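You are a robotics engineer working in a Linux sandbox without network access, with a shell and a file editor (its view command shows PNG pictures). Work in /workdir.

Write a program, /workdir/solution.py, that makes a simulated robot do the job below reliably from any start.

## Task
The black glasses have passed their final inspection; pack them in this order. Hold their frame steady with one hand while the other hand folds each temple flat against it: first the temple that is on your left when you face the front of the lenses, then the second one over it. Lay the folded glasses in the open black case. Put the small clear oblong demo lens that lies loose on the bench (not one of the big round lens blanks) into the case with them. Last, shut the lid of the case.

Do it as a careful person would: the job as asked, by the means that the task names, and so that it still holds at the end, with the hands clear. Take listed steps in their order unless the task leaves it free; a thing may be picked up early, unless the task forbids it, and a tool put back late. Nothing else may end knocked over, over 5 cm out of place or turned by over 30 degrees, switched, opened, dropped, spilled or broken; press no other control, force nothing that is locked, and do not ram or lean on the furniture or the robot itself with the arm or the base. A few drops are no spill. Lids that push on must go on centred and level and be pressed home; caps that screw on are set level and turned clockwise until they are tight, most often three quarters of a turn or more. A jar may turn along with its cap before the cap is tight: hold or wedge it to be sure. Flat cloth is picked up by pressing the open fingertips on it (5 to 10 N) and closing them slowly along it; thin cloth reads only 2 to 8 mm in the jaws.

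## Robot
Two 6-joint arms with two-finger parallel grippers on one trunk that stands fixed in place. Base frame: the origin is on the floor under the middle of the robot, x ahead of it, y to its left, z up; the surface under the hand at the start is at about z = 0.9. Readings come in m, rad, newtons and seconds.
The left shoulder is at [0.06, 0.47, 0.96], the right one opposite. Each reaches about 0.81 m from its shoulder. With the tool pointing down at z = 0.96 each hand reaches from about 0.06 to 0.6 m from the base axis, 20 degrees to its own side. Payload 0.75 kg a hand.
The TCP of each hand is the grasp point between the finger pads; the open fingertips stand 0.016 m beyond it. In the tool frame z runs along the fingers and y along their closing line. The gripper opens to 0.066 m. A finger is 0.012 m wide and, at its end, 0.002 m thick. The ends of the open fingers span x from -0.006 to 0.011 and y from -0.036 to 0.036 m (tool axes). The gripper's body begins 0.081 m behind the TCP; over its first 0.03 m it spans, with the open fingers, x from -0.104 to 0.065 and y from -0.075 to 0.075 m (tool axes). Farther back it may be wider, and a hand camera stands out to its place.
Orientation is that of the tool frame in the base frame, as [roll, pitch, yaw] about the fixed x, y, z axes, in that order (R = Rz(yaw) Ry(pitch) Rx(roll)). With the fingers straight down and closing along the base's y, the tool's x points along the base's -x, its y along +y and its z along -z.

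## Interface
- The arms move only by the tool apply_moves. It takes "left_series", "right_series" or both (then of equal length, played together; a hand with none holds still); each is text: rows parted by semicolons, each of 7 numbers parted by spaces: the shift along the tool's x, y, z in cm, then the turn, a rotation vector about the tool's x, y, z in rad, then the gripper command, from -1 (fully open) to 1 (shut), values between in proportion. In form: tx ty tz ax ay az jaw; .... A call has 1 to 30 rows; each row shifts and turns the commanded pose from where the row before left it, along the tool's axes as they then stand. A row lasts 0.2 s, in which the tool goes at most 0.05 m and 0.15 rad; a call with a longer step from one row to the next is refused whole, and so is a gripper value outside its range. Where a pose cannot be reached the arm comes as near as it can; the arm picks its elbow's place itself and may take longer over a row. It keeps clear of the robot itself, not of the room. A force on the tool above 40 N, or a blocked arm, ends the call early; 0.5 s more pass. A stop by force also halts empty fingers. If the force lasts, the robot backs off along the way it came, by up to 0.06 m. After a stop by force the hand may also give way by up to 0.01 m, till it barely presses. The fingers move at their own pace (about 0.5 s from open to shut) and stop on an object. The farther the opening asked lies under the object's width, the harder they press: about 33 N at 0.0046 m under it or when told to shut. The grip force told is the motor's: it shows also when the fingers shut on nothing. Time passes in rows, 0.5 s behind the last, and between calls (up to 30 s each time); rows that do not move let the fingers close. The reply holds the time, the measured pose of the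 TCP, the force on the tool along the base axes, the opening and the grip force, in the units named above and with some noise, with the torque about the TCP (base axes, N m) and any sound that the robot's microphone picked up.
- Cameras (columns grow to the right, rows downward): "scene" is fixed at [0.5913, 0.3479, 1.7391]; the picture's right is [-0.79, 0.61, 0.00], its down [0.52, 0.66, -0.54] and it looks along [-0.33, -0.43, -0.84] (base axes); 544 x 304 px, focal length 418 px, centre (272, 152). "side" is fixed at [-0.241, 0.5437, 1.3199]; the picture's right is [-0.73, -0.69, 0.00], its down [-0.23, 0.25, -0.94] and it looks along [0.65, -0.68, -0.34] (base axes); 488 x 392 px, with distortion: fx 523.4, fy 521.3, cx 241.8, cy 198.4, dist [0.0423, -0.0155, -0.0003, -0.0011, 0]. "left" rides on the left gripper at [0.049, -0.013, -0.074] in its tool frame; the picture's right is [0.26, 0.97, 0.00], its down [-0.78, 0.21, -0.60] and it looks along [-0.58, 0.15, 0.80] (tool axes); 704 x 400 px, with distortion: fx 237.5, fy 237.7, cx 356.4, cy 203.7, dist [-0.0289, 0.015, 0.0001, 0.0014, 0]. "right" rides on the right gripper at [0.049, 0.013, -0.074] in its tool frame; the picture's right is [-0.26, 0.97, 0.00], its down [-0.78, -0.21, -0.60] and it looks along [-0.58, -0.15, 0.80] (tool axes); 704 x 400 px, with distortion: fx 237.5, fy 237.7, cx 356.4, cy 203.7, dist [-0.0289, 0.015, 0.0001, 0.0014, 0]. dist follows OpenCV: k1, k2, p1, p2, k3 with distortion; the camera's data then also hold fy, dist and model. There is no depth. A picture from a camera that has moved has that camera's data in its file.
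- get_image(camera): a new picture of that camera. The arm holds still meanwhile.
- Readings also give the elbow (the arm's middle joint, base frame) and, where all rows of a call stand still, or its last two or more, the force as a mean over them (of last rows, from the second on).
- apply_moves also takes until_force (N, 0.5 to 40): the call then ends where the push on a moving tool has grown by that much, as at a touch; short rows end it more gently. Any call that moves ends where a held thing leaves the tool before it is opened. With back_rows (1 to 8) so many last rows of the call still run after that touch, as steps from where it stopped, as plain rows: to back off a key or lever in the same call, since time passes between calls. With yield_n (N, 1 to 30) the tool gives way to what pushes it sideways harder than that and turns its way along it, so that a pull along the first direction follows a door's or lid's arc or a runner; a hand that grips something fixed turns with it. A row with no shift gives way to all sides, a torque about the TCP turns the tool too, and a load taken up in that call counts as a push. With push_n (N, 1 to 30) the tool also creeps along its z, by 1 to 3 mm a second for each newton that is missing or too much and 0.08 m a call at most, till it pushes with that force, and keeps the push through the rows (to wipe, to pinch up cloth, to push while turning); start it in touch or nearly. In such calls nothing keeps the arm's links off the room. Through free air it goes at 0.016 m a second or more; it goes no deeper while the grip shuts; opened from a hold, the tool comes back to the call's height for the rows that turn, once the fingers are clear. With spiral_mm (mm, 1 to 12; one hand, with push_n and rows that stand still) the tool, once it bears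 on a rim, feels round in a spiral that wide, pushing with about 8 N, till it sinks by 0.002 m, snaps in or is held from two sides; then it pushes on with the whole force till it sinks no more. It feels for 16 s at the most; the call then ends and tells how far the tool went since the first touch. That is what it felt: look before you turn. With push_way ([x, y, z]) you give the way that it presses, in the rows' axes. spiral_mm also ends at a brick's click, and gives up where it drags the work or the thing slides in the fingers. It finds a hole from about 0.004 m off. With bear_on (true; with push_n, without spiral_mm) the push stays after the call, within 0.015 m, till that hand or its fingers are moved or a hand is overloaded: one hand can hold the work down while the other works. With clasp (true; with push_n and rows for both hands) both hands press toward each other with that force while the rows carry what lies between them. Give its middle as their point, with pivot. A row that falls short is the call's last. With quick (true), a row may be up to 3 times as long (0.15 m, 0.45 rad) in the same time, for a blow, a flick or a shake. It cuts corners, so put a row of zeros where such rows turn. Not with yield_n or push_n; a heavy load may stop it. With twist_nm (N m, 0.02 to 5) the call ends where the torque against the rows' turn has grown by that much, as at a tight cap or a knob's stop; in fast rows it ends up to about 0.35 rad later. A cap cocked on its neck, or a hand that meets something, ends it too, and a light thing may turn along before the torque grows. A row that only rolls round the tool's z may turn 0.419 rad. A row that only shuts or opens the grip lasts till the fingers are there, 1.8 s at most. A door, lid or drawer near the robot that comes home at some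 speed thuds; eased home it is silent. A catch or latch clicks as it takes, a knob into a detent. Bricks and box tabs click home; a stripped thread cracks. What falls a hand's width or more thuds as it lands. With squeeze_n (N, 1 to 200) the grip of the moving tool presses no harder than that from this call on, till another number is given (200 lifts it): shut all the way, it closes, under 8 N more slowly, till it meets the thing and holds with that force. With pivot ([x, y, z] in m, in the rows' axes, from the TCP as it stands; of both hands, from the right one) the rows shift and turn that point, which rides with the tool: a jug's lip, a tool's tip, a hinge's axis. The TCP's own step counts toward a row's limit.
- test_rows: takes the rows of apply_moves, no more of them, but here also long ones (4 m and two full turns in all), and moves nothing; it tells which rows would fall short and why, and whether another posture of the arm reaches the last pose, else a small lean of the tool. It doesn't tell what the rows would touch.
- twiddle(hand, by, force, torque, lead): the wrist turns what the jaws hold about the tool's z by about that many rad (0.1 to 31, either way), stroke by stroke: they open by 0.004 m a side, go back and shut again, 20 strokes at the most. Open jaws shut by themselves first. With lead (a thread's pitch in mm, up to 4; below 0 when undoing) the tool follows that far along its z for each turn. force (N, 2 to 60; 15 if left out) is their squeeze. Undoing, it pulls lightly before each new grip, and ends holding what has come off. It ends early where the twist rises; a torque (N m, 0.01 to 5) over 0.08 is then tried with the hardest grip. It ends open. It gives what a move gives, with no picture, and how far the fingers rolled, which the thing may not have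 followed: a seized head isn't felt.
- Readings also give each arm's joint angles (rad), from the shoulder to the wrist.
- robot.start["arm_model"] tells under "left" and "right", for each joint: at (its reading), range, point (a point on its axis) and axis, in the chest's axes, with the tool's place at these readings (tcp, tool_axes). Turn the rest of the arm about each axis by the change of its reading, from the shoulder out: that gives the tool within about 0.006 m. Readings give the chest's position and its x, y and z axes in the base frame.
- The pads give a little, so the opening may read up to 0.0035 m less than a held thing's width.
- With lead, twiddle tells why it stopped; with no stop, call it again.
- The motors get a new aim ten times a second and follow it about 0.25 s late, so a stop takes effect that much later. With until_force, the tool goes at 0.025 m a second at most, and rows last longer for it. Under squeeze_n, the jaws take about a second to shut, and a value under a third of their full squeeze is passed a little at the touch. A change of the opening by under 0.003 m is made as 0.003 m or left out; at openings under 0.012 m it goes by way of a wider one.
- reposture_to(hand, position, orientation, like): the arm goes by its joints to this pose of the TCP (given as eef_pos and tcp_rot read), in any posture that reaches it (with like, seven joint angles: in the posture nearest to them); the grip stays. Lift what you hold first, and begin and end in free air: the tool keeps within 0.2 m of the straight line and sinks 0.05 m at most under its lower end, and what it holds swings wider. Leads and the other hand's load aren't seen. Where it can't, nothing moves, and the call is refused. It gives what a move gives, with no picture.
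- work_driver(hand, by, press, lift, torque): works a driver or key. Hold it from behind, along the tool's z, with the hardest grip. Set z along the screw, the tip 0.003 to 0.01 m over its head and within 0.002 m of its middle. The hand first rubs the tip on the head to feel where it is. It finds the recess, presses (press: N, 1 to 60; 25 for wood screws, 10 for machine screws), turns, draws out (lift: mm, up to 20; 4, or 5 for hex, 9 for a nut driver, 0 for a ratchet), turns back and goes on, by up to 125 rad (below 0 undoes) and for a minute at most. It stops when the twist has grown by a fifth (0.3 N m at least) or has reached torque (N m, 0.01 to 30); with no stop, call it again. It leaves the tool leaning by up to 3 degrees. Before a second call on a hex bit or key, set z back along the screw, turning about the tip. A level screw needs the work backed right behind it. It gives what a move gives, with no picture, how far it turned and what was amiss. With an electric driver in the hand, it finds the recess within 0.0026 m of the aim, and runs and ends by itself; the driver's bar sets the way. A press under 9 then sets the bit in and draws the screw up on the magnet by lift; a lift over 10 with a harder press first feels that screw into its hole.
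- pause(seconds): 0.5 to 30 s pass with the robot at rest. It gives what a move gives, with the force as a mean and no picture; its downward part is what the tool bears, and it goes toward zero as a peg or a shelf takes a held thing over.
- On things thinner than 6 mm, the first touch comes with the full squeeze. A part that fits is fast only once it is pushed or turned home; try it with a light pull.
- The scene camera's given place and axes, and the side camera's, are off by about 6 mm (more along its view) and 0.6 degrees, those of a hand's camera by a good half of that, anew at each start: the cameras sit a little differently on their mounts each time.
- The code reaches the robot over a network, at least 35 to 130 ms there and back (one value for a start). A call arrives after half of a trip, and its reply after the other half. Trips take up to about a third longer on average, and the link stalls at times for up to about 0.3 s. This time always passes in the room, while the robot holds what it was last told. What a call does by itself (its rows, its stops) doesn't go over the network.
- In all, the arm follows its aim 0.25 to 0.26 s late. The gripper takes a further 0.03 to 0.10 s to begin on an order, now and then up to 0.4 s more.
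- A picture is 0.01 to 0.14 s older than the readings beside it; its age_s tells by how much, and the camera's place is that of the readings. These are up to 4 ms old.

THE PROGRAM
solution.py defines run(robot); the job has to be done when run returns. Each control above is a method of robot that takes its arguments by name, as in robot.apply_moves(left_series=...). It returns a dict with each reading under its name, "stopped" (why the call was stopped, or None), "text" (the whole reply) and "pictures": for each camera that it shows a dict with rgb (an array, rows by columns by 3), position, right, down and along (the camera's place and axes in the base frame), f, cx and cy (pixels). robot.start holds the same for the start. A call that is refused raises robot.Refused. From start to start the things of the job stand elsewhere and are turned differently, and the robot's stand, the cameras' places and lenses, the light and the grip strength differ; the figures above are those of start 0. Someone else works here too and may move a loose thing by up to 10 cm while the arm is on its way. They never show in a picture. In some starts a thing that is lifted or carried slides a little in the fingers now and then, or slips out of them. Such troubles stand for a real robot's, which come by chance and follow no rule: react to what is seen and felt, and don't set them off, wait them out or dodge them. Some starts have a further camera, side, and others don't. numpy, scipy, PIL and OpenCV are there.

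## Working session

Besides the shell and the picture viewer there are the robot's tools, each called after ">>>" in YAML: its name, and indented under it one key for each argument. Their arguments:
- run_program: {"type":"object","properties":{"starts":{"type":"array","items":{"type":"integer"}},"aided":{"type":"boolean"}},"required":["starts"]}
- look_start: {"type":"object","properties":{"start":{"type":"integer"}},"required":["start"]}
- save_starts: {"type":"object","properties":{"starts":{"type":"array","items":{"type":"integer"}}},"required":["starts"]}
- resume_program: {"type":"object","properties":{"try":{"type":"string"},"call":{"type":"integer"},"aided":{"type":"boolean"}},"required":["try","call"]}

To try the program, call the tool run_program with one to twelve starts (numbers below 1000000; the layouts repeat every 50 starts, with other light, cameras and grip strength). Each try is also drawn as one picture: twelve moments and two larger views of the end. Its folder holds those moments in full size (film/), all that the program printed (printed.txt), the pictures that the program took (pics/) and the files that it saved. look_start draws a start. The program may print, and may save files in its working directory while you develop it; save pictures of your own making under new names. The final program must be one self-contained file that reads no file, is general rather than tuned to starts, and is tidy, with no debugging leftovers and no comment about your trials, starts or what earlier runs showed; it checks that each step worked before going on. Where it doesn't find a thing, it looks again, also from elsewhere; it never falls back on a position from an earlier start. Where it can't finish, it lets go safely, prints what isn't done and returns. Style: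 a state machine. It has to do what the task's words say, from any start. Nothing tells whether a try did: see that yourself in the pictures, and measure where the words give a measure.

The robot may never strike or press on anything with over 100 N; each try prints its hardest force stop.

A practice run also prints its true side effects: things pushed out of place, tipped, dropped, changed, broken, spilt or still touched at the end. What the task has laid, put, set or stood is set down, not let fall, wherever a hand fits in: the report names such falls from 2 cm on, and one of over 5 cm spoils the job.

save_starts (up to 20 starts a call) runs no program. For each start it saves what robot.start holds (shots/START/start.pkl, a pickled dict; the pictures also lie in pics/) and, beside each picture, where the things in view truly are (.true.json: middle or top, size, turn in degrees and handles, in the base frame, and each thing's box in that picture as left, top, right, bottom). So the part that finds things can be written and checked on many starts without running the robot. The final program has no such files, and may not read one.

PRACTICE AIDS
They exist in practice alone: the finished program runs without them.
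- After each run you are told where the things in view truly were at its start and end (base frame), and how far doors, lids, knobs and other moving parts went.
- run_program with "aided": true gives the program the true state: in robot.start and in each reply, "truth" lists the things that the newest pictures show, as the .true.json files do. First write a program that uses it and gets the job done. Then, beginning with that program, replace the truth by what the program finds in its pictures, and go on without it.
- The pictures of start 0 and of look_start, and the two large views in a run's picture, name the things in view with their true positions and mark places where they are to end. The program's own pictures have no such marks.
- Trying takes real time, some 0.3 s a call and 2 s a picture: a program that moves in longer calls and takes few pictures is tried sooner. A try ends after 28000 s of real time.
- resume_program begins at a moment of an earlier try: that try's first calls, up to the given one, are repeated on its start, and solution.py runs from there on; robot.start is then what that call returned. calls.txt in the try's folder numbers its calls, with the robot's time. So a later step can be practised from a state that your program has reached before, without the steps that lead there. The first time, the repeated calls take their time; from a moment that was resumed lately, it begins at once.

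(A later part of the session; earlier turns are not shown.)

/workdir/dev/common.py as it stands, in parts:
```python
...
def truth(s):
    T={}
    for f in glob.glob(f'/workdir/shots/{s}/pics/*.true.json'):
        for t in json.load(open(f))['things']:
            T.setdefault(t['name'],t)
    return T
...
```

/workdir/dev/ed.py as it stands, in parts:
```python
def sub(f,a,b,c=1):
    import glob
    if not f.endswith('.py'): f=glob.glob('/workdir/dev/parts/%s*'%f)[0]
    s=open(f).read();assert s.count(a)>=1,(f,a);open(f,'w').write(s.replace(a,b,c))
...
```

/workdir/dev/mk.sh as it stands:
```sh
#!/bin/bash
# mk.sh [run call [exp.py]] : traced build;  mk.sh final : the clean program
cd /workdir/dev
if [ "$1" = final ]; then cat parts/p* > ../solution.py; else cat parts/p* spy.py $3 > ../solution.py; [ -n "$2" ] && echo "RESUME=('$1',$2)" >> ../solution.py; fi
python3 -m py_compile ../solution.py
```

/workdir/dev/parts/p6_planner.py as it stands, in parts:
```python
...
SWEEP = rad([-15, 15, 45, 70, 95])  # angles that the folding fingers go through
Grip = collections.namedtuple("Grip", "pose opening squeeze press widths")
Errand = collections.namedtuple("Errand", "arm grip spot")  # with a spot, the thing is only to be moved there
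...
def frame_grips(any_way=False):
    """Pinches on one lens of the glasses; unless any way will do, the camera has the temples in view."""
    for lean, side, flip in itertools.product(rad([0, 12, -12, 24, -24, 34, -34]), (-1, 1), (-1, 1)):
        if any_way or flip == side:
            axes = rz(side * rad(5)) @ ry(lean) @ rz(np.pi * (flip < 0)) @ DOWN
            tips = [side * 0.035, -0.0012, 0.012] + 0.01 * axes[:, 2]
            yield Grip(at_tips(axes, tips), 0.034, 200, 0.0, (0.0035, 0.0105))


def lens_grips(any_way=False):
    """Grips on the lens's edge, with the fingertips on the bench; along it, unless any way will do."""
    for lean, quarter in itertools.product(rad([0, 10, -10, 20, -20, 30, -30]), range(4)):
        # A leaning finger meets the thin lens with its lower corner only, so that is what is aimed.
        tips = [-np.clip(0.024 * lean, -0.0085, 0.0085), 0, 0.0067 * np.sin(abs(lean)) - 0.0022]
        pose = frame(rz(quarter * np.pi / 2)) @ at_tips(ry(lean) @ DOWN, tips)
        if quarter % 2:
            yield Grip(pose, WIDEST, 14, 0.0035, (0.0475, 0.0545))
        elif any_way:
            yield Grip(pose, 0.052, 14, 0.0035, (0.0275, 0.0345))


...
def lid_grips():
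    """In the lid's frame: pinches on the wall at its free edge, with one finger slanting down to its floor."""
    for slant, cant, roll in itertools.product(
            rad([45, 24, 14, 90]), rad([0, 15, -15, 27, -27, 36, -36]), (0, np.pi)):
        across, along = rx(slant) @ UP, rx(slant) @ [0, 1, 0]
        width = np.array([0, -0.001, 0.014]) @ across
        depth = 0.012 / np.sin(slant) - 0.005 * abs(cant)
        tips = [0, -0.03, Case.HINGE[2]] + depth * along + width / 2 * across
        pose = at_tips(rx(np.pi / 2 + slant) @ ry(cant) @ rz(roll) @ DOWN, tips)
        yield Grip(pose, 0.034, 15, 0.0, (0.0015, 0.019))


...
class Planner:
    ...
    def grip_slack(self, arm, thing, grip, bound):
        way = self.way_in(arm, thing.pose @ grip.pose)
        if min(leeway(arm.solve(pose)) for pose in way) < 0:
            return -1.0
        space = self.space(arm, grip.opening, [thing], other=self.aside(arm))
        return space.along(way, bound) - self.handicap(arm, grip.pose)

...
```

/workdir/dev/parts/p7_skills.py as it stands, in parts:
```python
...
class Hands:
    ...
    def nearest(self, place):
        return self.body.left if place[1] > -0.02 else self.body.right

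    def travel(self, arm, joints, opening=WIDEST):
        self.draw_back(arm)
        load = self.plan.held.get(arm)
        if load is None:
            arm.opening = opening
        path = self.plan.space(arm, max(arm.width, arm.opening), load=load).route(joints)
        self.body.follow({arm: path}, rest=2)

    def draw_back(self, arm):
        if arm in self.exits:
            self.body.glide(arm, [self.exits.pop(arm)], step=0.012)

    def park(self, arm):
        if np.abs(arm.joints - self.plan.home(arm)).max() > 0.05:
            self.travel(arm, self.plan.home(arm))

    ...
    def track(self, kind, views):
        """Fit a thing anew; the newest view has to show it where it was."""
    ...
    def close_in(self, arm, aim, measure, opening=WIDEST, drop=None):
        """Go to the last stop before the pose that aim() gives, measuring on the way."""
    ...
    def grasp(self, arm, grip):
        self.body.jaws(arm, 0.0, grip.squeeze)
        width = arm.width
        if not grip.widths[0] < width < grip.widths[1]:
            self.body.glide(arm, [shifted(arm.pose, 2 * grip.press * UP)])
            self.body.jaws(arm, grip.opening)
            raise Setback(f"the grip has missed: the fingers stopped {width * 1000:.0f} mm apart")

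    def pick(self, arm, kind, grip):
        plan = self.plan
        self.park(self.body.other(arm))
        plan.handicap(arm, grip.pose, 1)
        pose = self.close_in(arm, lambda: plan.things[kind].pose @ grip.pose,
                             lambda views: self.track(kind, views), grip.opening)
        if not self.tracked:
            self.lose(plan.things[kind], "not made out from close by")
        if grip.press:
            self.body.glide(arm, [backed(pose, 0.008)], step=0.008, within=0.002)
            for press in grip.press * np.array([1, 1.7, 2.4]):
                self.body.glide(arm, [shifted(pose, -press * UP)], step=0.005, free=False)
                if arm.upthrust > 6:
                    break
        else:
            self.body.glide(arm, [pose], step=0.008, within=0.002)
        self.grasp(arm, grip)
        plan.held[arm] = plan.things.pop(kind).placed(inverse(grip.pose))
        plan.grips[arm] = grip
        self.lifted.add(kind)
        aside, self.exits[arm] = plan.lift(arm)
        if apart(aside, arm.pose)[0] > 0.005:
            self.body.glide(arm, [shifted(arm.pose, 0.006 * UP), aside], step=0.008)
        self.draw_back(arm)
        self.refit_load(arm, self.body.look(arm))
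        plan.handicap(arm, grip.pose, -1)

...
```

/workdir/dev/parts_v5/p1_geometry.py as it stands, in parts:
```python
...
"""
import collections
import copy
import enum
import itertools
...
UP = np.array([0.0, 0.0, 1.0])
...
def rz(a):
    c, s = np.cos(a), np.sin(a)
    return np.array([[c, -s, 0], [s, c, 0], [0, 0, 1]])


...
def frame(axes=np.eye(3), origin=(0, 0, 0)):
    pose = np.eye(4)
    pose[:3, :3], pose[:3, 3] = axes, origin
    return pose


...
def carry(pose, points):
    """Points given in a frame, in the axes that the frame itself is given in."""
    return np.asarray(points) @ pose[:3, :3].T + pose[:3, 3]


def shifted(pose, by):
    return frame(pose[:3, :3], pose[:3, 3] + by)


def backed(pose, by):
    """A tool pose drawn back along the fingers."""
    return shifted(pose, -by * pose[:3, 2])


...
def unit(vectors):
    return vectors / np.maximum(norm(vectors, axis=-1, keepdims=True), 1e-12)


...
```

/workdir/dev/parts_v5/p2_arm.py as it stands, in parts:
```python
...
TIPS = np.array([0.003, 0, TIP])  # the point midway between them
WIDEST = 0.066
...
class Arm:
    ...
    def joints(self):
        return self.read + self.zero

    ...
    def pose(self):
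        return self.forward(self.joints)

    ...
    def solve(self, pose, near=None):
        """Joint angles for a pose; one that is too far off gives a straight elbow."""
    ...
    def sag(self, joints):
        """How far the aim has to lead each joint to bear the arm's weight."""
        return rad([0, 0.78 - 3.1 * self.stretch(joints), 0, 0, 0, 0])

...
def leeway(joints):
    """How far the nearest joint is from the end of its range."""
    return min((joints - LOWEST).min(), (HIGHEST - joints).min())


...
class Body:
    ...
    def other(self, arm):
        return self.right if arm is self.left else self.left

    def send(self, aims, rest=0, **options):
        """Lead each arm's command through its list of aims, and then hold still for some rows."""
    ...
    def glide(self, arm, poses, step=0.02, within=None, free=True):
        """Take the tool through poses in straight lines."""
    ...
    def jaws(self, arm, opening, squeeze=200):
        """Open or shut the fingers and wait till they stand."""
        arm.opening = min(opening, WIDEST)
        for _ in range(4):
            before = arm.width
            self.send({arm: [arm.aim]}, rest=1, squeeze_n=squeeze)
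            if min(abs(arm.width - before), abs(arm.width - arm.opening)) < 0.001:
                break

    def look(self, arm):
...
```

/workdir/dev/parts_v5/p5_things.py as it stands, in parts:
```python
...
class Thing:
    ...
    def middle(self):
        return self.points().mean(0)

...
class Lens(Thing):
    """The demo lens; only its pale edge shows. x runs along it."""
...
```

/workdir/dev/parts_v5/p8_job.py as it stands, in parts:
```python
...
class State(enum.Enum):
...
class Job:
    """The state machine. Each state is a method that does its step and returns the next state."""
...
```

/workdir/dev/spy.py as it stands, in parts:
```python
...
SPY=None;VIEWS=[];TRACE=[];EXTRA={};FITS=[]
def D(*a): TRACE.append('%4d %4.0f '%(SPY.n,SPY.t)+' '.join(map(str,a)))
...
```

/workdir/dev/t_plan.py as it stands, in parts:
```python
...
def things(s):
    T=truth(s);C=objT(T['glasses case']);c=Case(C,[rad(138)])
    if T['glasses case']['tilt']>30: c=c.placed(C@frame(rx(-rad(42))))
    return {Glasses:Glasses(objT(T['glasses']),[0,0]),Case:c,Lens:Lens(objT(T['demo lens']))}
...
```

```bash
cd /workdir/dev; ls /workdir/runs/028_start50/state_* | xargs -n1 basename | tr '\n' ' '; cat > x_lens2.py <<'E'
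def _exp(job):
    h,p,b=job.hands,job.plan,job.body;arm=h.nearest(p.things[Lens].middle());side=arm.side
    h.draw_back(arm);h.park(b.other(arm))
    g0=next(g for g in lens_grips(True) if p.grip_slack(arm,p.things[Lens],g,0)>.006)
    h.close_in(arm,lambda:p.things[Lens].pose@g0.pose,lambda v:h.track(Lens,v))
    off=p.things[Lens].pose[:3,3]-SPY.truth['demo lens']['centre'];home=p.things[Lens].pose[:3,3].copy()
    rng=np.random.default_rng(1)
    def now():
        T=SPY.truth['demo lens'];return frame(rz(rad(T['yaw'])),np.array(T['centre'])+off)
    def grip(along,lean,err,var):
        L=now();opts=[]
        for g in lens_grips(True):
            if abs(np.degrees(np.arccos(-g.pose[2,2]))-lean)>1 or (g.opening==WIDEST)!=along: continue
            P=L@g.pose;f=unit(np.cross(P[:3,1],UP));f*=np.sign(f@P[:3,2]+1e-9);P=shifted(P,err*f)
            s=p.grip_slack(arm,Lens(L),g,-.01)
            if leeway(arm.solve(P))>.05 and s>-.004: opts.append((rng.random()-.2*abs(arm.solve(P)[5]-arm.joints[5]),P,f,g))
        if not opts: return None
        _,P,f,g=max(opts,key=lambda o:o[0]);op=g.opening
        h.exits.pop(arm,None);h.travel(arm,arm.solve(backed(P,.03)),op)
        b.glide(arm,[backed(P,.008)],step=.008,within=.002)
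        for press in .0035*np.array([1,1.7,2.4]):
            b.glide(arm,[shifted(P,-press*UP)],step=.005,free=False)
            if arm.upthrust>(6 if var=='A' else 10): break
        F=arm.upthrust
        if var in 'BD':
            b.send({arm:[arm.read+arm.bias+arm.sag(arm.joints)]},rest=1)
        t=carry(arm.pose,TIPS)-L[:3,3];F2=arm.upthrust
        try:
            if var in 'CD': b.jaws(arm,0,7)
            b.jaws(arm,0,14)
        except Setback: D('X stop');b.jaws(arm,0,14)
        w=arm.width;m=now()[:3,3]-L[:3,3];t2=carry(arm.pose,TIPS)-L[:3,3];o=''
        if w>.02:
            b.glide(arm,[backed(P,.015)],step=.008);o='lifted %.0f tilt %s'%((now()[2,3]-L[2,3])*1e3,SPY.truth['demo lens']['tilt'])
            Q=shifted(P,(home-L[:3,3])*[1,1,0]);b.glide(arm,[shifted(Q,.012*UP),shifted(Q,-.0015*UP)],step=.01,free=False)
        else: b.glide(arm,[shifted(arm.pose,.008*UP)])
        b.jaws(arm,op);b.glide(arm,[backed(arm.pose,.03)])
        D('X %s %s lean %d err %.0f cam %s | fw %.1f>%.1f side %.1f>%.1f z %.1f>%.1f F %.0f %.0f w %.1f moved %.0f %s'%(var,'along' if along else 'cross',lean,err*1e3,'up' if P[2,0]>0 else 'dn',t@f*1e3,t2@f*1e3,t@P[:3,1]*1e3,t2@P[:3,1]*1e3,t[2]*1e3,t2[2]*1e3,F,F2,w*1e3,m@f*1e3,o))
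        return w>.02
    for err in (0,.003,-.003):
        for lean in (10,20,30):
            for var in 'ABCD'*2:
                try:
                    if grip(True,lean,err,var) is False and norm(now()[:3,3]-home)>.01: grip(False,0,0,'B') or grip(False,20,0,'B')
                except Setback as e:
                    D('X setback',e)
                    try: b.jaws(arm,WIDEST);b.glide(arm,[backed(arm.pose,.03)])
                    except Setback: pass
    return State.DONE
Job.recover=_exp
E
./mk.sh 029_start59 91 x_lens2.py
```

```text
state_0.pkl state_102.pkl state_115.pkl state_120.pkl state_127.pkl state_138.pkl state_155.pkl state_165.pkl state_166.pkl state_168.pkl state_174.pkl state_183.pkl state_184.pkl state_186.pkl state_193.pkl state_205.pkl state_215.pkl state_232.pkl state_24.pkl state_251.pkl state_270.pkl state_285.pkl state_36.pkl state_53.pkl state_67.pkl state_91.pkl 
```

>>> resume_program:
  try: "029_start59"
  call: 91
  aided: true

```text
start 59: the program ran to its end; ended at 1429 s after 841 calls; force stops 0; side effects: none; picture: runs/030_start59/film.png
truly, at the start (base frame, m): glasses middle [0.321, -0.02, 0.918], turned -77.0 degrees; left temple middle [0.375, 0.064, 0.907], turned to 0.0 degrees (shut 0.0, open 89.0); right temple middle [0.406, -0.073, 0.907], turned to 0.0 degrees (shut 0.0, open 89.0); black glasses case top [0.431, 0.261, 0.903], turned 68.0 degrees; demo lens middle [0.428, -0.222, 0.902], turned -41.0 degrees; glasses case middle [0.43, 0.262, 0.915], turned 68.0 degrees; black case lid middle [0.359, 0.29, 0.946], turned to 138.0 degrees (shut 0.0, open 138.0); lens cloth middle [0.412, -0.525, 0.901], its own corners [[0.4, -0.451, 0.903], [0.348, -0.565, 0.902], [0.423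, -0.597, 0.903], [0.473, -0.484, 0.9]], 97% lying open; order card middle [0.591, -0.417, 1.148], turned -89.0 degrees; used lens block middle [0.484, -0.555, 0.904], turned -90.0 degrees; spray button middle [0.62, 0.164, 0.982], slid to -0.0 (shut 0.0, open 0.005); lens spray middle [0.62, 0.164, 0.938], turned -90.0 degrees; lens envelope middle [0.598, 0.072, 0.9], turned -92.0 degrees; lid middle [0.706, 0.1, 1.037], turned -82.0 degrees; lens envelope middle [0.597, -0.02, 0.9], turned -91.0 degrees; precision screwdriver middle [0.659, 0.122, 0.904], turned -29.0 degrees
truly, at the end (base frame, m): glasses middle [0.44, 0.261, 0.921], turned 67.0 degrees; left temple middle [0.43, 0.264, 0.91], turned to 89.0 degrees (shut 0.0, open 89.0); right temple middle [0.427, 0.269, 0.91], turned to 85.1 degrees (shut 0.0, open 89.0); black glasses case top [0.431, 0.261, 0.903], turned 68.0 degrees; demo lens middle [0.43, -0.223, 0.902], turned -114.0 degrees; glasses case middle [0.43, 0.262, 0.915], turned 68.0 degrees; black case lid middle [0.359, 0.29, 0.946], turned to 138.0 degrees (shut 0.0, open 138.0); lens envelope middle [0.597, -0.02, 0.9], turned -91.0 degrees; backing strip middle [0.684, -0.146, 0.9], turned -94.0 degrees; pliers handle middle [0.689, -0.145, 0.905], turned to 0.0 degrees (shut 0.0, open 30.0); pliers middle [0.683, -0.122, 0.905], turned -106.0 degrees; lens cloth middle [0.412, -0.525, 0.901], its own corners [[0.4, -0.451, 0.903], [0.348, -0.565, 0.902], [0.423, -0.597, 0.903], [0.473, -0.484, 0.9]], 97% lying open; order card middle [0.591, -0.417, 1.148], turned -89.0 degrees; lens envelope middle [0.598, 0.072, 0.9], turned -92.0 degrees; lid middle [0.815, -0.135, 0.943], turned -90.0 degrees; short vial middle [0.815, -0.135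, 0.923], turned -90.0 degrees
truly, parts that move: left temple turns from 0 (shut) to 89 (open) degrees: 0 at the start, 0 to 89 on the way, 89 at the end; right temple turns from 0 (shut) to 89 (open) degrees: 0 at the start, 0 to 85.2 on the way, 85.1 at the end; black case lid turns from 0 (shut) to 138 (open) degrees: 138 at the start, 138 to 138 on the way, 138 at the end; spray button slides from 0 (shut) to 5 (open) mm: -0 at the start, -0 to -0 on the way, -0 at the end; pliers handle turns from 0 (shut) to 30 (open) degrees: 0 at the start, 0 to 0 on the way, 0 at the end; edger window slides from 0 (shut) to 200 (open) mm: -0 at the start, -0 to -0 on the way, -0 at the end
```

```bash
cd /workdir/dev; grep " X " /workdir/runs/030_start59/trace.txt | cut -c13-150
```

```text
A along lean 10 err 0 cam dn | fw 3.9>6.7 side 1.1>4.4 z 0.3>0.4 F 17 17 w 51.2 moved 2 lifted 13 tilt 1
B along lean 10 err 0 cam dn | fw 3.2>3.2 side -0.3>0.1 z 0.5>0.6 F 15 0 w 51.2 moved 1 lifted 14 tilt 0
C along lean 10 err 0 cam dn | fw 3.1>5.3 side 0.0>5.3 z 0.6>0.5 F 18 18 w 51.2 moved 2 lifted 14 tilt 1
D along lean 10 err 0 cam dn | fw 5.2>6.3 side 0.4>-0.2 z 1.4>3.3 F 19 -4 w 0.0 moved 13 
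B cross lean 0 err 0 cam dn | fw 1.2>2.2 side -1.1>-3.0 z -0.6>3.9 F 18 -4 w 0.0 moved -0 
B cross lean 20 err 0 cam dn | fw 6.0>6.1 side -0.0>1.4 z 2.2>6.1 F 14 -4 w 0.0 moved 1 
A along lean 20 err 0 cam up | fw 8.6>10.1 side -0.5>-4.2 z 1.7>1.3 F 15 15 w 49.4 moved 0 lifted 15 tilt 1
B along lean 20 err 0 cam up | fw 7.9>7.9 side -1.1>-1.1 z 1.4>1.6 F 17 -1 w 49.9 moved 0 lifted 14 tilt 1
C along lean 20 err 0 cam up | fw 6.8>10.2 side -0.4>-3.0 z 1.2>1.2 F 14 14 w 49.9 moved 1 lifted 15 tilt 1
D along lean 20 err 0 cam up | fw 9.4>12.6 side -1.4>-1.9 z 1.6>4.9 F 11 -4 w 0.0 moved -2 
A along lean 20 err 0 cam up | fw 7.5>9.5 side 0.1>-1.1 z 1.3>0.9 F 19 19 w 49.9 moved 1 lifted 11 tilt 1
B along lean 20 err 0 cam up | fw 7.6>8.0 side 1.0>0.8 z 1.3>1.5 F 20 2 w 49.9 moved -0 lifted 12 tilt 1
C along lean 20 err 0 cam up | fw 7.1>9.9 side -1.2>-5.4 z 1.8>1.3 F 19 19 w 49.7 moved 0 lifted 12 tilt 1
D along lean 20 err 0 cam up | fw 9.0>10.4 side -2.4>-1.6 z 3.2>5.5 F 16 -0 w 0.0 moved -0 
A along lean 30 err 0 cam up | fw 6.2>9.8 side 0.8>-1.8 z 2.4>2.2 F 17 17 w 50.2 moved 2 lifted 11 tilt 1
B along lean 30 err 0 cam up | fw 6.7>6.5 side 0.7>0.9 z 2.2>2.4 F 15 -1 w 50.2 moved -0 lifted 10 tilt 1
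C along lean 30 err 0 cam up | fw 7.7>10.2 side -0.4>-3.4 z 2.3>2.3 F 14 14 w 49.4 moved 0 lifted 11 tilt 1
D along lean 30 err 0 cam up | fw 8.0>8.3 side 0.4>0.8 z 2.5>2.8 F 14 -2 w 49.7 moved 0 lifted 9 tilt 0
A along lean 30 err 0 cam up | fw 7.8>10.8 side 0.0>-3.1 z 2.5>2.3 F 17 17 w 49.4 moved 1 lifted 10 tilt 1
B along lean 30 err 0 cam up | fw 10.0>10.3 side 0.1>0.8 z 2.2>2.9 F 19 0 w 49.4 moved 1 lifted 10 tilt 1
C along lean 30 err 0 cam up | fw 9.6>11.1 side 1.2>-3.5 z 2.4>2.2 F 19 19 w 48.9 moved 0 lifted 11 tilt 1
D along lean 30 err 0 cam up | fw 5.6>5.0 side 0.5>0.6 z 2.4>2.4 F 15 -4 w 50.4 moved -0 lifted 9 tilt 0
A along lean 10 err 3 cam dn | fw 6.4>8.5 side -0.6>4.5 z 0.5>0.3 F 16 16 w 50.7 moved 1 lifted 15 tilt 1
B along lean 10 err 3 cam dn | fw 5.2>5.2 side -0.2>-0.3 z 0.7>0.8 F 20 0 w 51.2 moved 1 lifted 14 tilt 1
C along lean 10 err 3 cam dn | fw 6.9>9.0 side 0.6>3.4 z 0.3>0.4 F 20 20 w 50.4 moved 2 lifted 13 tilt 1
D along lean 10 err 3 cam dn | fw 6.6>6.0 side 0.1>-1.2 z 0.7>1.0 F 16 -2 w 0.0 moved -18 
B cross lean 0 err 0 cam dn | fw -0.5>-0.7 side 0.2>0.5 z -0.8>-0.6 F 18 -1 w 30.9 moved 0 lifted 15 tilt 0
A along lean 10 err 3 cam dn | fw 6.7>7.6 side -0.4>3.4 z 0.4>0.3 F 18 18 w 50.7 moved 1 lifted 16 tilt 1
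B along lean 10 err 3 cam dn | fw 8.8>11.6 side -1.7>-1.8 z 1.3>4.4 F 19 -4 w 0.0 moved -1 
A along lean 20 err 3 cam dn | fw 10.7>12.3 side -0.1>5.5 z 2.0>1.4 F 16 16 w 48.6 moved -2 lifted 15 tilt 1
B along lean 20 err 3 cam dn | fw 11.7>12.0 side -0.6>0.6 z 1.9>3.3 F 17 -5 w 0.0 moved -26 
B cross lean 0 err 0 cam dn | fw -0.5>-0.5 side -0.2>-0.3 z -0.4>-0.1 F 19 -2 w 31.2 moved 0 lifted 16 tilt 0
C along lean 20 err 3 cam up | fw 10.4>11.6 side -0.4>1.9 z 0.9>1.1 F 15 15 w 48.6 moved 0 lifted 13 tilt 0
D along lean 20 err 3 cam up | fw 11.0>11.0 side 1.6>0.9 z 1.0>1.3 F 16 -1 w 48.6 moved -1 lifted 14 tilt 1
A along lean 20 err 3 cam up | fw 11.4>12.2 side 0.2>-0.7 z 1.3>1.0 F 14 14 w 48.6 moved 0 lifted 15 tilt 1
B along lean 20 err 3 cam up | fw 10.7>11.2 side -0.1>-1.6 z 1.4>1.6 F 15 3 w 0.0 moved -13 
B cross lean 0 err 0 cam dn | fw -0.5>-1.3 side -1.0>-1.6 z -0.4>0.2 F 17 -4 w 31.2 moved -1 lifted 14 tilt 0
C along lean 20 err 3 cam dn | fw 10.6>11.4 side 0.5>3.9 z 1.4>1.6 F 14 14 w 48.9 moved -0 lifted 13 tilt 1
D along lean 20 err 3 cam dn | fw 11.0>11.9 side -0.6>-0.5 z 1.5>2.9 F 14 -4 w 0.0 moved -13 
B cross lean 0 err 0 cam dn | fw -0.1>-0.7 side 0.5>0.9 z -0.3>-0.5 F 20 -3 w 31.2 moved -0 lifted 14 tilt 0
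A along lean 30 err 3 cam dn | fw 11.3>11.9 side 0.1>1.0 z 2.3>2.3 F 12 12 w 48.6 moved 0 lifted 10 tilt 1
B along lean 30 err 3 cam dn | fw 10.7>11.0 side -0.2>-0.7 z 2.5>3.1 F 12 -1 w 48.9 moved 1 lifted 10 tilt 1
C along lean 30 err 3 cam dn | fw 10.1>10.9 side -0.3>0.2 z 2.3>2.4 F 18 18 w 49.1 moved 1 lifted 11 tilt 1
D along lean 30 err 3 cam dn | fw 10.4>11.7 side 1.7>1.5 z 2.2>3.6 F 15 1 w 1.0 moved -11 
B cross lean 0 err 0 cam dn | fw 0.5>0.4 side 0.8>1.0 z 0.1>0.5 F 19 -4 w 31.2 moved -2 lifted 15 tilt 0
A along lean 30 err 3 cam up | fw 10.8>13.0 side -0.7>0.3 z 2.2>1.9 F 11 11 w 0.0 moved -9 
B cross lean 0 err 0 cam dn | fw -0.5>-0.1 side -1.2>-0.5 z -0.4>0.8 F 12 -5 w 30.7 moved -10 lifted 12 tilt 1
B along lean 30 err 3 cam dn | fw 11.3>10.7 side 0.7>1.8 z 3.4>3.0 F 14 1 w 48.9 moved 0 lifted 8 tilt 1
C along lean 30 err 3 cam dn | fw 12.3>12.5 side 1.7>0.7 z 2.3>2.5 F 19 19 w 48.6 moved 0 lifted 11 tilt 1
D along lean 30 err 3 cam dn | fw 10.2>10.1 side 0.6>-0.6 z 2.2>2.6 F 18 6 w 48.9 moved -0 lifted 10 tilt 1
A along lean 10 err -3 cam up | fw 0.5>1.9 side 0.7>-4.7 z 0.5>2.1 F 18 18 w 0.0 moved 14 
B along lean 10 err -3 cam up | fw 0.6>0.6 side -0.2>-1.3 z 0.2>0.6 F 15 0 w 51.2 moved 0 lifted 14 tilt 1
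C along lean 10 err -3 cam up | fw 0.6>1.3 side 1.0>0.9 z 0.1>0.3 F 11 11 w 51.2 moved 1 lifted 14 tilt 0
D along lean 10 err -3 cam up | fw 1.3>1.6 side 1.1>2.0 z 0.2>0.9 F 16 -2 w 50.7 moved 5 lifted 14 tilt 0
A along lean 10 err -3 cam up | fw 0.3>1.3 side 1.4>-2.8 z 0.4>0.3 F 17 17 w 51.0 moved 6 lifted 14 tilt 1
B along lean 10 err -3 cam up | fw 0.8>0.6 side 2.0>2.1 z 0.6>0.6 F 16 3 w 51.2 moved -1 lifted 13 tilt 0
C along lean 10 err -3 cam up | fw -0.0>0.7 side -2.0>-1.2 z 0.1>0.3 F 16 16 w 51.2 moved 0 lifted 14 tilt 0
D along lean 10 err -3 cam up | fw 0.9>3.0 side -0.8>-1.4 z 1.7>5.0 F 12 -4 w 0.0 moved 0 
A along lean 20 err -3 cam up | fw 5.5>5.3 side 1.2>-3.3 z 1.5>1.4 F 18 18 w 51.0 moved -1 lifted 14 tilt 2
B along lean 20 err -3 cam up | fw 5.2>5.5 side 0.9>1.3 z 1.6>1.8 F 15 -2 w 50.4 moved -0 lifted 14 tilt 1
C along lean 20 err -3 cam up | fw 5.3>5.9 side 0.3>-4.8 z 1.3>1.3 F 17 17 w 50.4 moved -0 lifted 12 tilt 0
D along lean 20 err -3 cam up | fw 3.7>3.2 side 0.7>1.1 z 1.8>1.8 F 12 4 w 51.2 moved 1 lifted 12 tilt 0
A along lean 20 err -3 cam up | fw 3.8>4.2 side -0.3>-5.0 z 1.3>1.2 F 20 20 w 51.2 moved 1 lifted 14 tilt 1
B along lean 20 err -3 cam up | fw 5.9>7.9 side -2.0>-2.6 z 2.0>5.7 F 14 -4 w 0.0 moved -2 
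C along lean 20 err -3 cam up | fw 5.1>5.9 side -0.2>-3.3 z 1.3>1.4 F 14 14 w 50.7 moved 1 lifted 15 tilt 1
D along lean 20 err -3 cam up | fw 6.0>7.5 side 0.6>1.2 z 1.6>3.1 F 12 -5 w 0.0 moved -15 
B cross lean 0 err 0 cam dn | fw -1.0>-0.8 side -0.5>-1.0 z -0.5>0.2 F 13 -3 w 31.2 moved -0 lifted 15 tilt 0
A along lean 30 err -3 cam dn | fw 4.7>5.7 side 1.1>0.7 z 2.6>2.4 F 16 16 w 50.7 moved 0 lifted 10 tilt 1
B along lean 30 err -3 cam dn | fw 5.1>6.3 side 1.9>3.0 z 3.0>3.6 F 18 -1 w 0.0 moved -25 
B cross lean 0 err 0 cam dn | fw 0.8>0.8 side 0.4>0.7 z -0.6>-0.4 F 18 0 w 31.2 moved 1 lifted 13 tilt 0
C along lean 30 err -3 cam dn | fw 3.6>6.0 side -1.0>-0.9 z 2.4>2.2 F 16 16 w 51.2 moved 3 lifted 12 tilt 0
D along lean 30 err -3 cam dn | fw 2.8>3.3 side -0.2>-0.3 z 2.6>3.0 F 19 1 w 0.0 moved 17 
A along lean 30 err -3 cam dn | fw 4.2>6.0 side 0.9>0.0 z 2.0>2.3 F 17 17 w 51.2 moved 0 lifted 14 tilt 1
B along lean 30 err -3 cam dn | fw 3.6>3.9 side -1.0>-1.2 z 2.4>2.5 F 14 -1 w 51.2 moved -1 lifted 13 tilt 1
C along lean 30 err -3 cam dn | fw 3.0>4.5 side 0.3>0.6 z 2.2>2.5 F 16 16 w 51.2 moved 1 lifted 13 tilt 0
D along lean 30 err -3 cam dn | fw 4.9>4.8 side -0.1>-0.3 z 2.3>2.4 F 13 1 w 51.2 moved 0 lifted 14 tilt 0
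```

```bash
cd /workdir/dev; python3 - <<'E'
from ed import *
sub('p6','"pose opening squeeze press widths"','"pose opening squeezes press widths"')
sub('p6','0.034, 200, 0.0,','0.034, [200], 0.0,')
sub('p6','WIDEST, 14, 0.0035','WIDEST, [7, 14], 0.0035')
sub('p6','0.052, 14, 0.0035','0.052, [7, 14], 0.0035')
sub('p6','0.034, 15, 0.0,','0.034, [15], 0.0,')
sub('p6','''    """Grips on the lens's edge, with the fingertips on the bench; along it, unless any way will do."""''','''    """Grips on the lens's edge; along it, unless any way will do.

    The fingertips press on the bench and shut gently, so that they do not ride up over the lens.
    """''')
sub('p7','''        self.body.jaws(arm, 0.0, grip.squeeze)
''','''        for squeeze in grip.squeezes:
            self.body.jaws(arm, 0.0, squeeze)
''')
sub('p7','np.array([1, 1.7, 2.4]):','np.array([1, 1.7, 2.4, 3.1]):')
sub('p7','arm.upthrust > 6','arm.upthrust > 11')
sub('p2','''            self.send({arm: [arm.aim]}, rest=1, squeeze_n=squeeze)
            if min(abs(arm.width - before), abs(arm.width - arm.opening)) < 0.001:
                break
''','''            with contextlib.suppress(Setback):  # a fingertip that catches on the bench stops the call
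                self.send({arm: [arm.aim]}, rest=1, squeeze_n=squeeze)
                if min(abs(arm.width - before), abs(arm.width - arm.opening)) < 0.001:
                    break
''')
sub('p1','import collections\n','import collections\nimport contextlib\n')
E
sed -n 1,40p parts/p1_geometry.py; ./tr.sh 029_start63 0 400 150 | grep -B6 -A6 "PRINT" | head -70
```

```text
"""Fold a pair of glasses, pack them and a demo lens into their case, and shut the lid.

The arms first survey the bench and calibrate themselves from those pictures. Each thing is
found by fitting its shape to the hand cameras' pictures, and is fitted again from close by
before and after it is handled. The job itself is the state machine at the end of the file.
"""
import collections
import contextlib
import copy
import enum
import itertools

import cv2
import numpy as np
from numpy import radians as rad
from numpy.linalg import norm
from scipy import ndimage
from scipy.interpolate import CubicSpline
from scipy.spatial import cKDTree
from scipy.spatial.transform import Rotation


class Setback(Exception):
    """A step did not work out; the state machine decides how to go on."""


class Blocked(Setback):
    """There is no room for a step, as far as is known."""


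# ---------------------------------------------------------------- geometry

UP = np.array([0.0, 0.0, 1.0])
DOWN = np.diag([-1.0, 1.0, -1.0])  # tool axes with the fingers straight down
MIRROR = np.diag([1.0, -1, 1, 1])  # from the robot's left side to its right


def rx(a):
    c, s = np.cos(a), np.sin(a)
    return np.array([[1, 0, 0], [0, c, -s], [0, s, c]])
 31 66 track Glasses [293.3 -31.3 914.] rot [0 0.3 -106.1] ang [-0.4 -0.2] sup 0.77/151 newest 0.72/62
 39 75 grasp left 0.0070
 41 77 load Glasses [37.8 -4.2 18.3] rot [180 0 -5.] ang [-0.4 -0.2] sup 0.08/50 w 0.0070 err [2 1 -2.] tilt 0/1
 41 77 FOLD_FIRST cpu 30 | sses [294 -29 948] y-106 t0 l 0.1 r 0.1 lens [380 -287 902] y13 t0 case [441 221 915] y-137 t0 b 138.0
 43 81 load Glasses [37.8 -4.2 18.3] rot [180 0 -5.] ang [-0.4 -0.2] sup 0.17/50 w 0.0070 err [3 -2 -1.] tilt 38/38
 44 81 temple Glasses [37.8 -4.2 18.3] rot [180 0 -5.] ang [1.5 -0.2] sup 0.00/0 | sses [336 62 949] y169 t38 l 0.1 r 0.1 lens [380 -287 902] y13 t0 c
 44 81 PRINT FOLD_FIRST: the free hand cannot reach the temple
 44 81 RECOVER cpu 31 | sses [336 62 949] y169 t38 l 0.1 r 0.1 lens [380 -287 902] y13 t0 case [441 221 915] y-137 t0 b 138.0
 45 81 load Glasses [37.8 -4.2 18.3] rot [180 0 -5.] ang [1.5 -0.2] sup 0.03/48 w 0.0070 err [3 -2 -1.] tilt 38/38
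 45 81 FOLD_FIRST cpu 32 | sses [336 62 949] y169 t38 l 0.1 r 0.1 lens [380 -287 902] y13 t0 case [441 221 915] y-137 t0 b 138.0
 47 86 load Glasses [37.8 -4.2 18.3] rot [180 0 -5.] ang [1.5 -0.2] sup 0.03/48 w 0.0070 err [2 -3 -1.] tilt 38/38
 48 86 temple Glasses [37.8 -4.2 18.3] rot [180 0 -5.] ang [1.5 -0.2] sup 0.00/0 | sses [308 22 951] y139 t38 l 0.1 r 0.1 lens [380 -287 902] y13 t0 c
 50 92 sight off [-3 5 -1.] [0 0 -0.] [1.5 -0.2]
--
 102 190 track Lens [379.9 -286.5 897.7] rot [-0.2 0.6 12.5] sup 0.91/160 newest 0.93/80
 106 197 grasp right 0.0314
 108 199 load Lens [3 0 14.1] rot [180 0 -0.] sup 0.80/54 w 0.0311 err [1 1 -4.] tilt 0/1
 108 199 SET_DOWN cpu 48 | sses [431 225 921] y-138 t0 l 89 r 85.2 lens [380 -285 932] y12 t0 case [441 221 915] y-137 t0 b 138.0
 110 202 load Lens [3 0 14.1] rot [180 0 -0.] sup 0.71/54 w 0.0311 err [2 1 -1.] tilt 4/4
 111 204 STOPPED stopped in row 4 (right hand): the held thing left the tool; the commanded pose is now the measured one
 111 204 PRINT SET_DOWN: a move was cut short: stopped in row 4 (right hand): the held thing left the tool; the commanded pose is now the measured one
 111 204 RECOVER cpu 48 | sses [431 225 921] y-138 t0 l 89 r 85.2 lens [326 4 902] y21 t0 case [441 221 915] y-137 t0 b 138.0
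 112 204 lose Lens [330.8 0.3 931.4] rot [-0.4 0.3 20.2] sup 0.00/0 slipped out of the fingers
 112 204 PRINT RECOVER: lost track of the demo lens: slipped out of the fingers
 112 204 RECOVER cpu 48 | sses [431 225 921] y-138 t0 l 89 r 85.2 lens [326 4 902] y21 t0 case [441 221 915] y-137 t0 b 138.0
 119 222 found Lens [327.7 1.8 897.3] rot [-0.3 -0.3 22.3] sup 0.57/240
 119 222 TAKE_LENS cpu 48 | sses [431 225 921] y-138 t0 l 89 r 85.2 lens [326 4 902] y21 t0 case [441 221 915] y-137 t0 b 138.0
 119 222 errand left lean 0 
 121 227 track Lens [326.7 2.8 898.] rot [-0.3 -0.3 21.4] sup 0.90/80 newest 0.90/80
 123 229 track Lens [326.7 3 897.9] rot [-0.4 -0.4 21.3] sup 0.93/160 newest 0.91/80
--
 147 260 RAISE_LID cpu 50 | sses [431 225 921] y-138 t0 l 89 r 85.2 lens [452 208 911] y44 t19 case [441 221 915] y-137 t0 b 138.0
 147 260 lidgrip goal 76 shift 0.000 phi 45 cant -36
 150 273 track Case [443.5 221.7 911.5] rot [-0.1 0.6 -137.3] ang [140.2] sup 0.68/92 newest 0.68/92
 152 274 track Case [443 221 912.8] rot [0.5 0.6 -137.3] ang [139.9] sup 0.71/175 newest 0.71/83
 157 281 grasp left 0.0118
 167 301 lose Case [443.2 221 911.9] rot [0 0 -137.3] ang [76.] sup 0.00/0 not seen in place
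 167 301 PRINT RAISE_LID: lost track of the case: not seen in place
 167 301 RECOVER cpu 52 | sses [420 239 921] y-138 t0 l 89 r 85.2 lens [441 222 911] y43 t19 case [430 235 915] y-137 t0 b 83.4
 173 310 found Case [430.9 233.5 912.4] rot [0.5 0.4 -136.9] ang [85.4] sup 0.64/365
 173 310 SHUT_LID cpu 55 | sses [420 239 921] y-138 t0 l 89 r 85.2 lens [441 222 911] y43 t19 case [430 235 915] y-137 t0 b 83.4
 176 320 track Case [431.5 236.7 908.8] rot [0.8 0.4 -138.4] ang [84.5] sup 0.61/60 newest 0.61/60
 178 322 track Case [431.3 236.3 909.6] rot [0.9 0.5 -137.8] ang [83.4] sup 0.46/97 newest 0.37/41
 180 328 heard: click
 187 338 lid Case [431.1 233.2 909.5] rot [0.9 0.4 -137.1] ang [0.] sup 0.00/0
 187 338 FINISH cpu 57 | sses [420 239 921] y-138 t0 l 89 r 85.2 lens [441 222 911] y43 t19 case [430 235 915] y-137 t0 b -0.0
 188 342 PRINT The glasses and the lens are packed.
 188 342 END real 522 s, cpu 57 s | sses [420 239 921] y-138 t0 l 89 r 85.2 lens [441 222 911] y43 t19 case [430 235 915] y-137 t0 b -0.0
```

```bash
cd /workdir/dev; ./mk.sh
```

```text
(no output)
```

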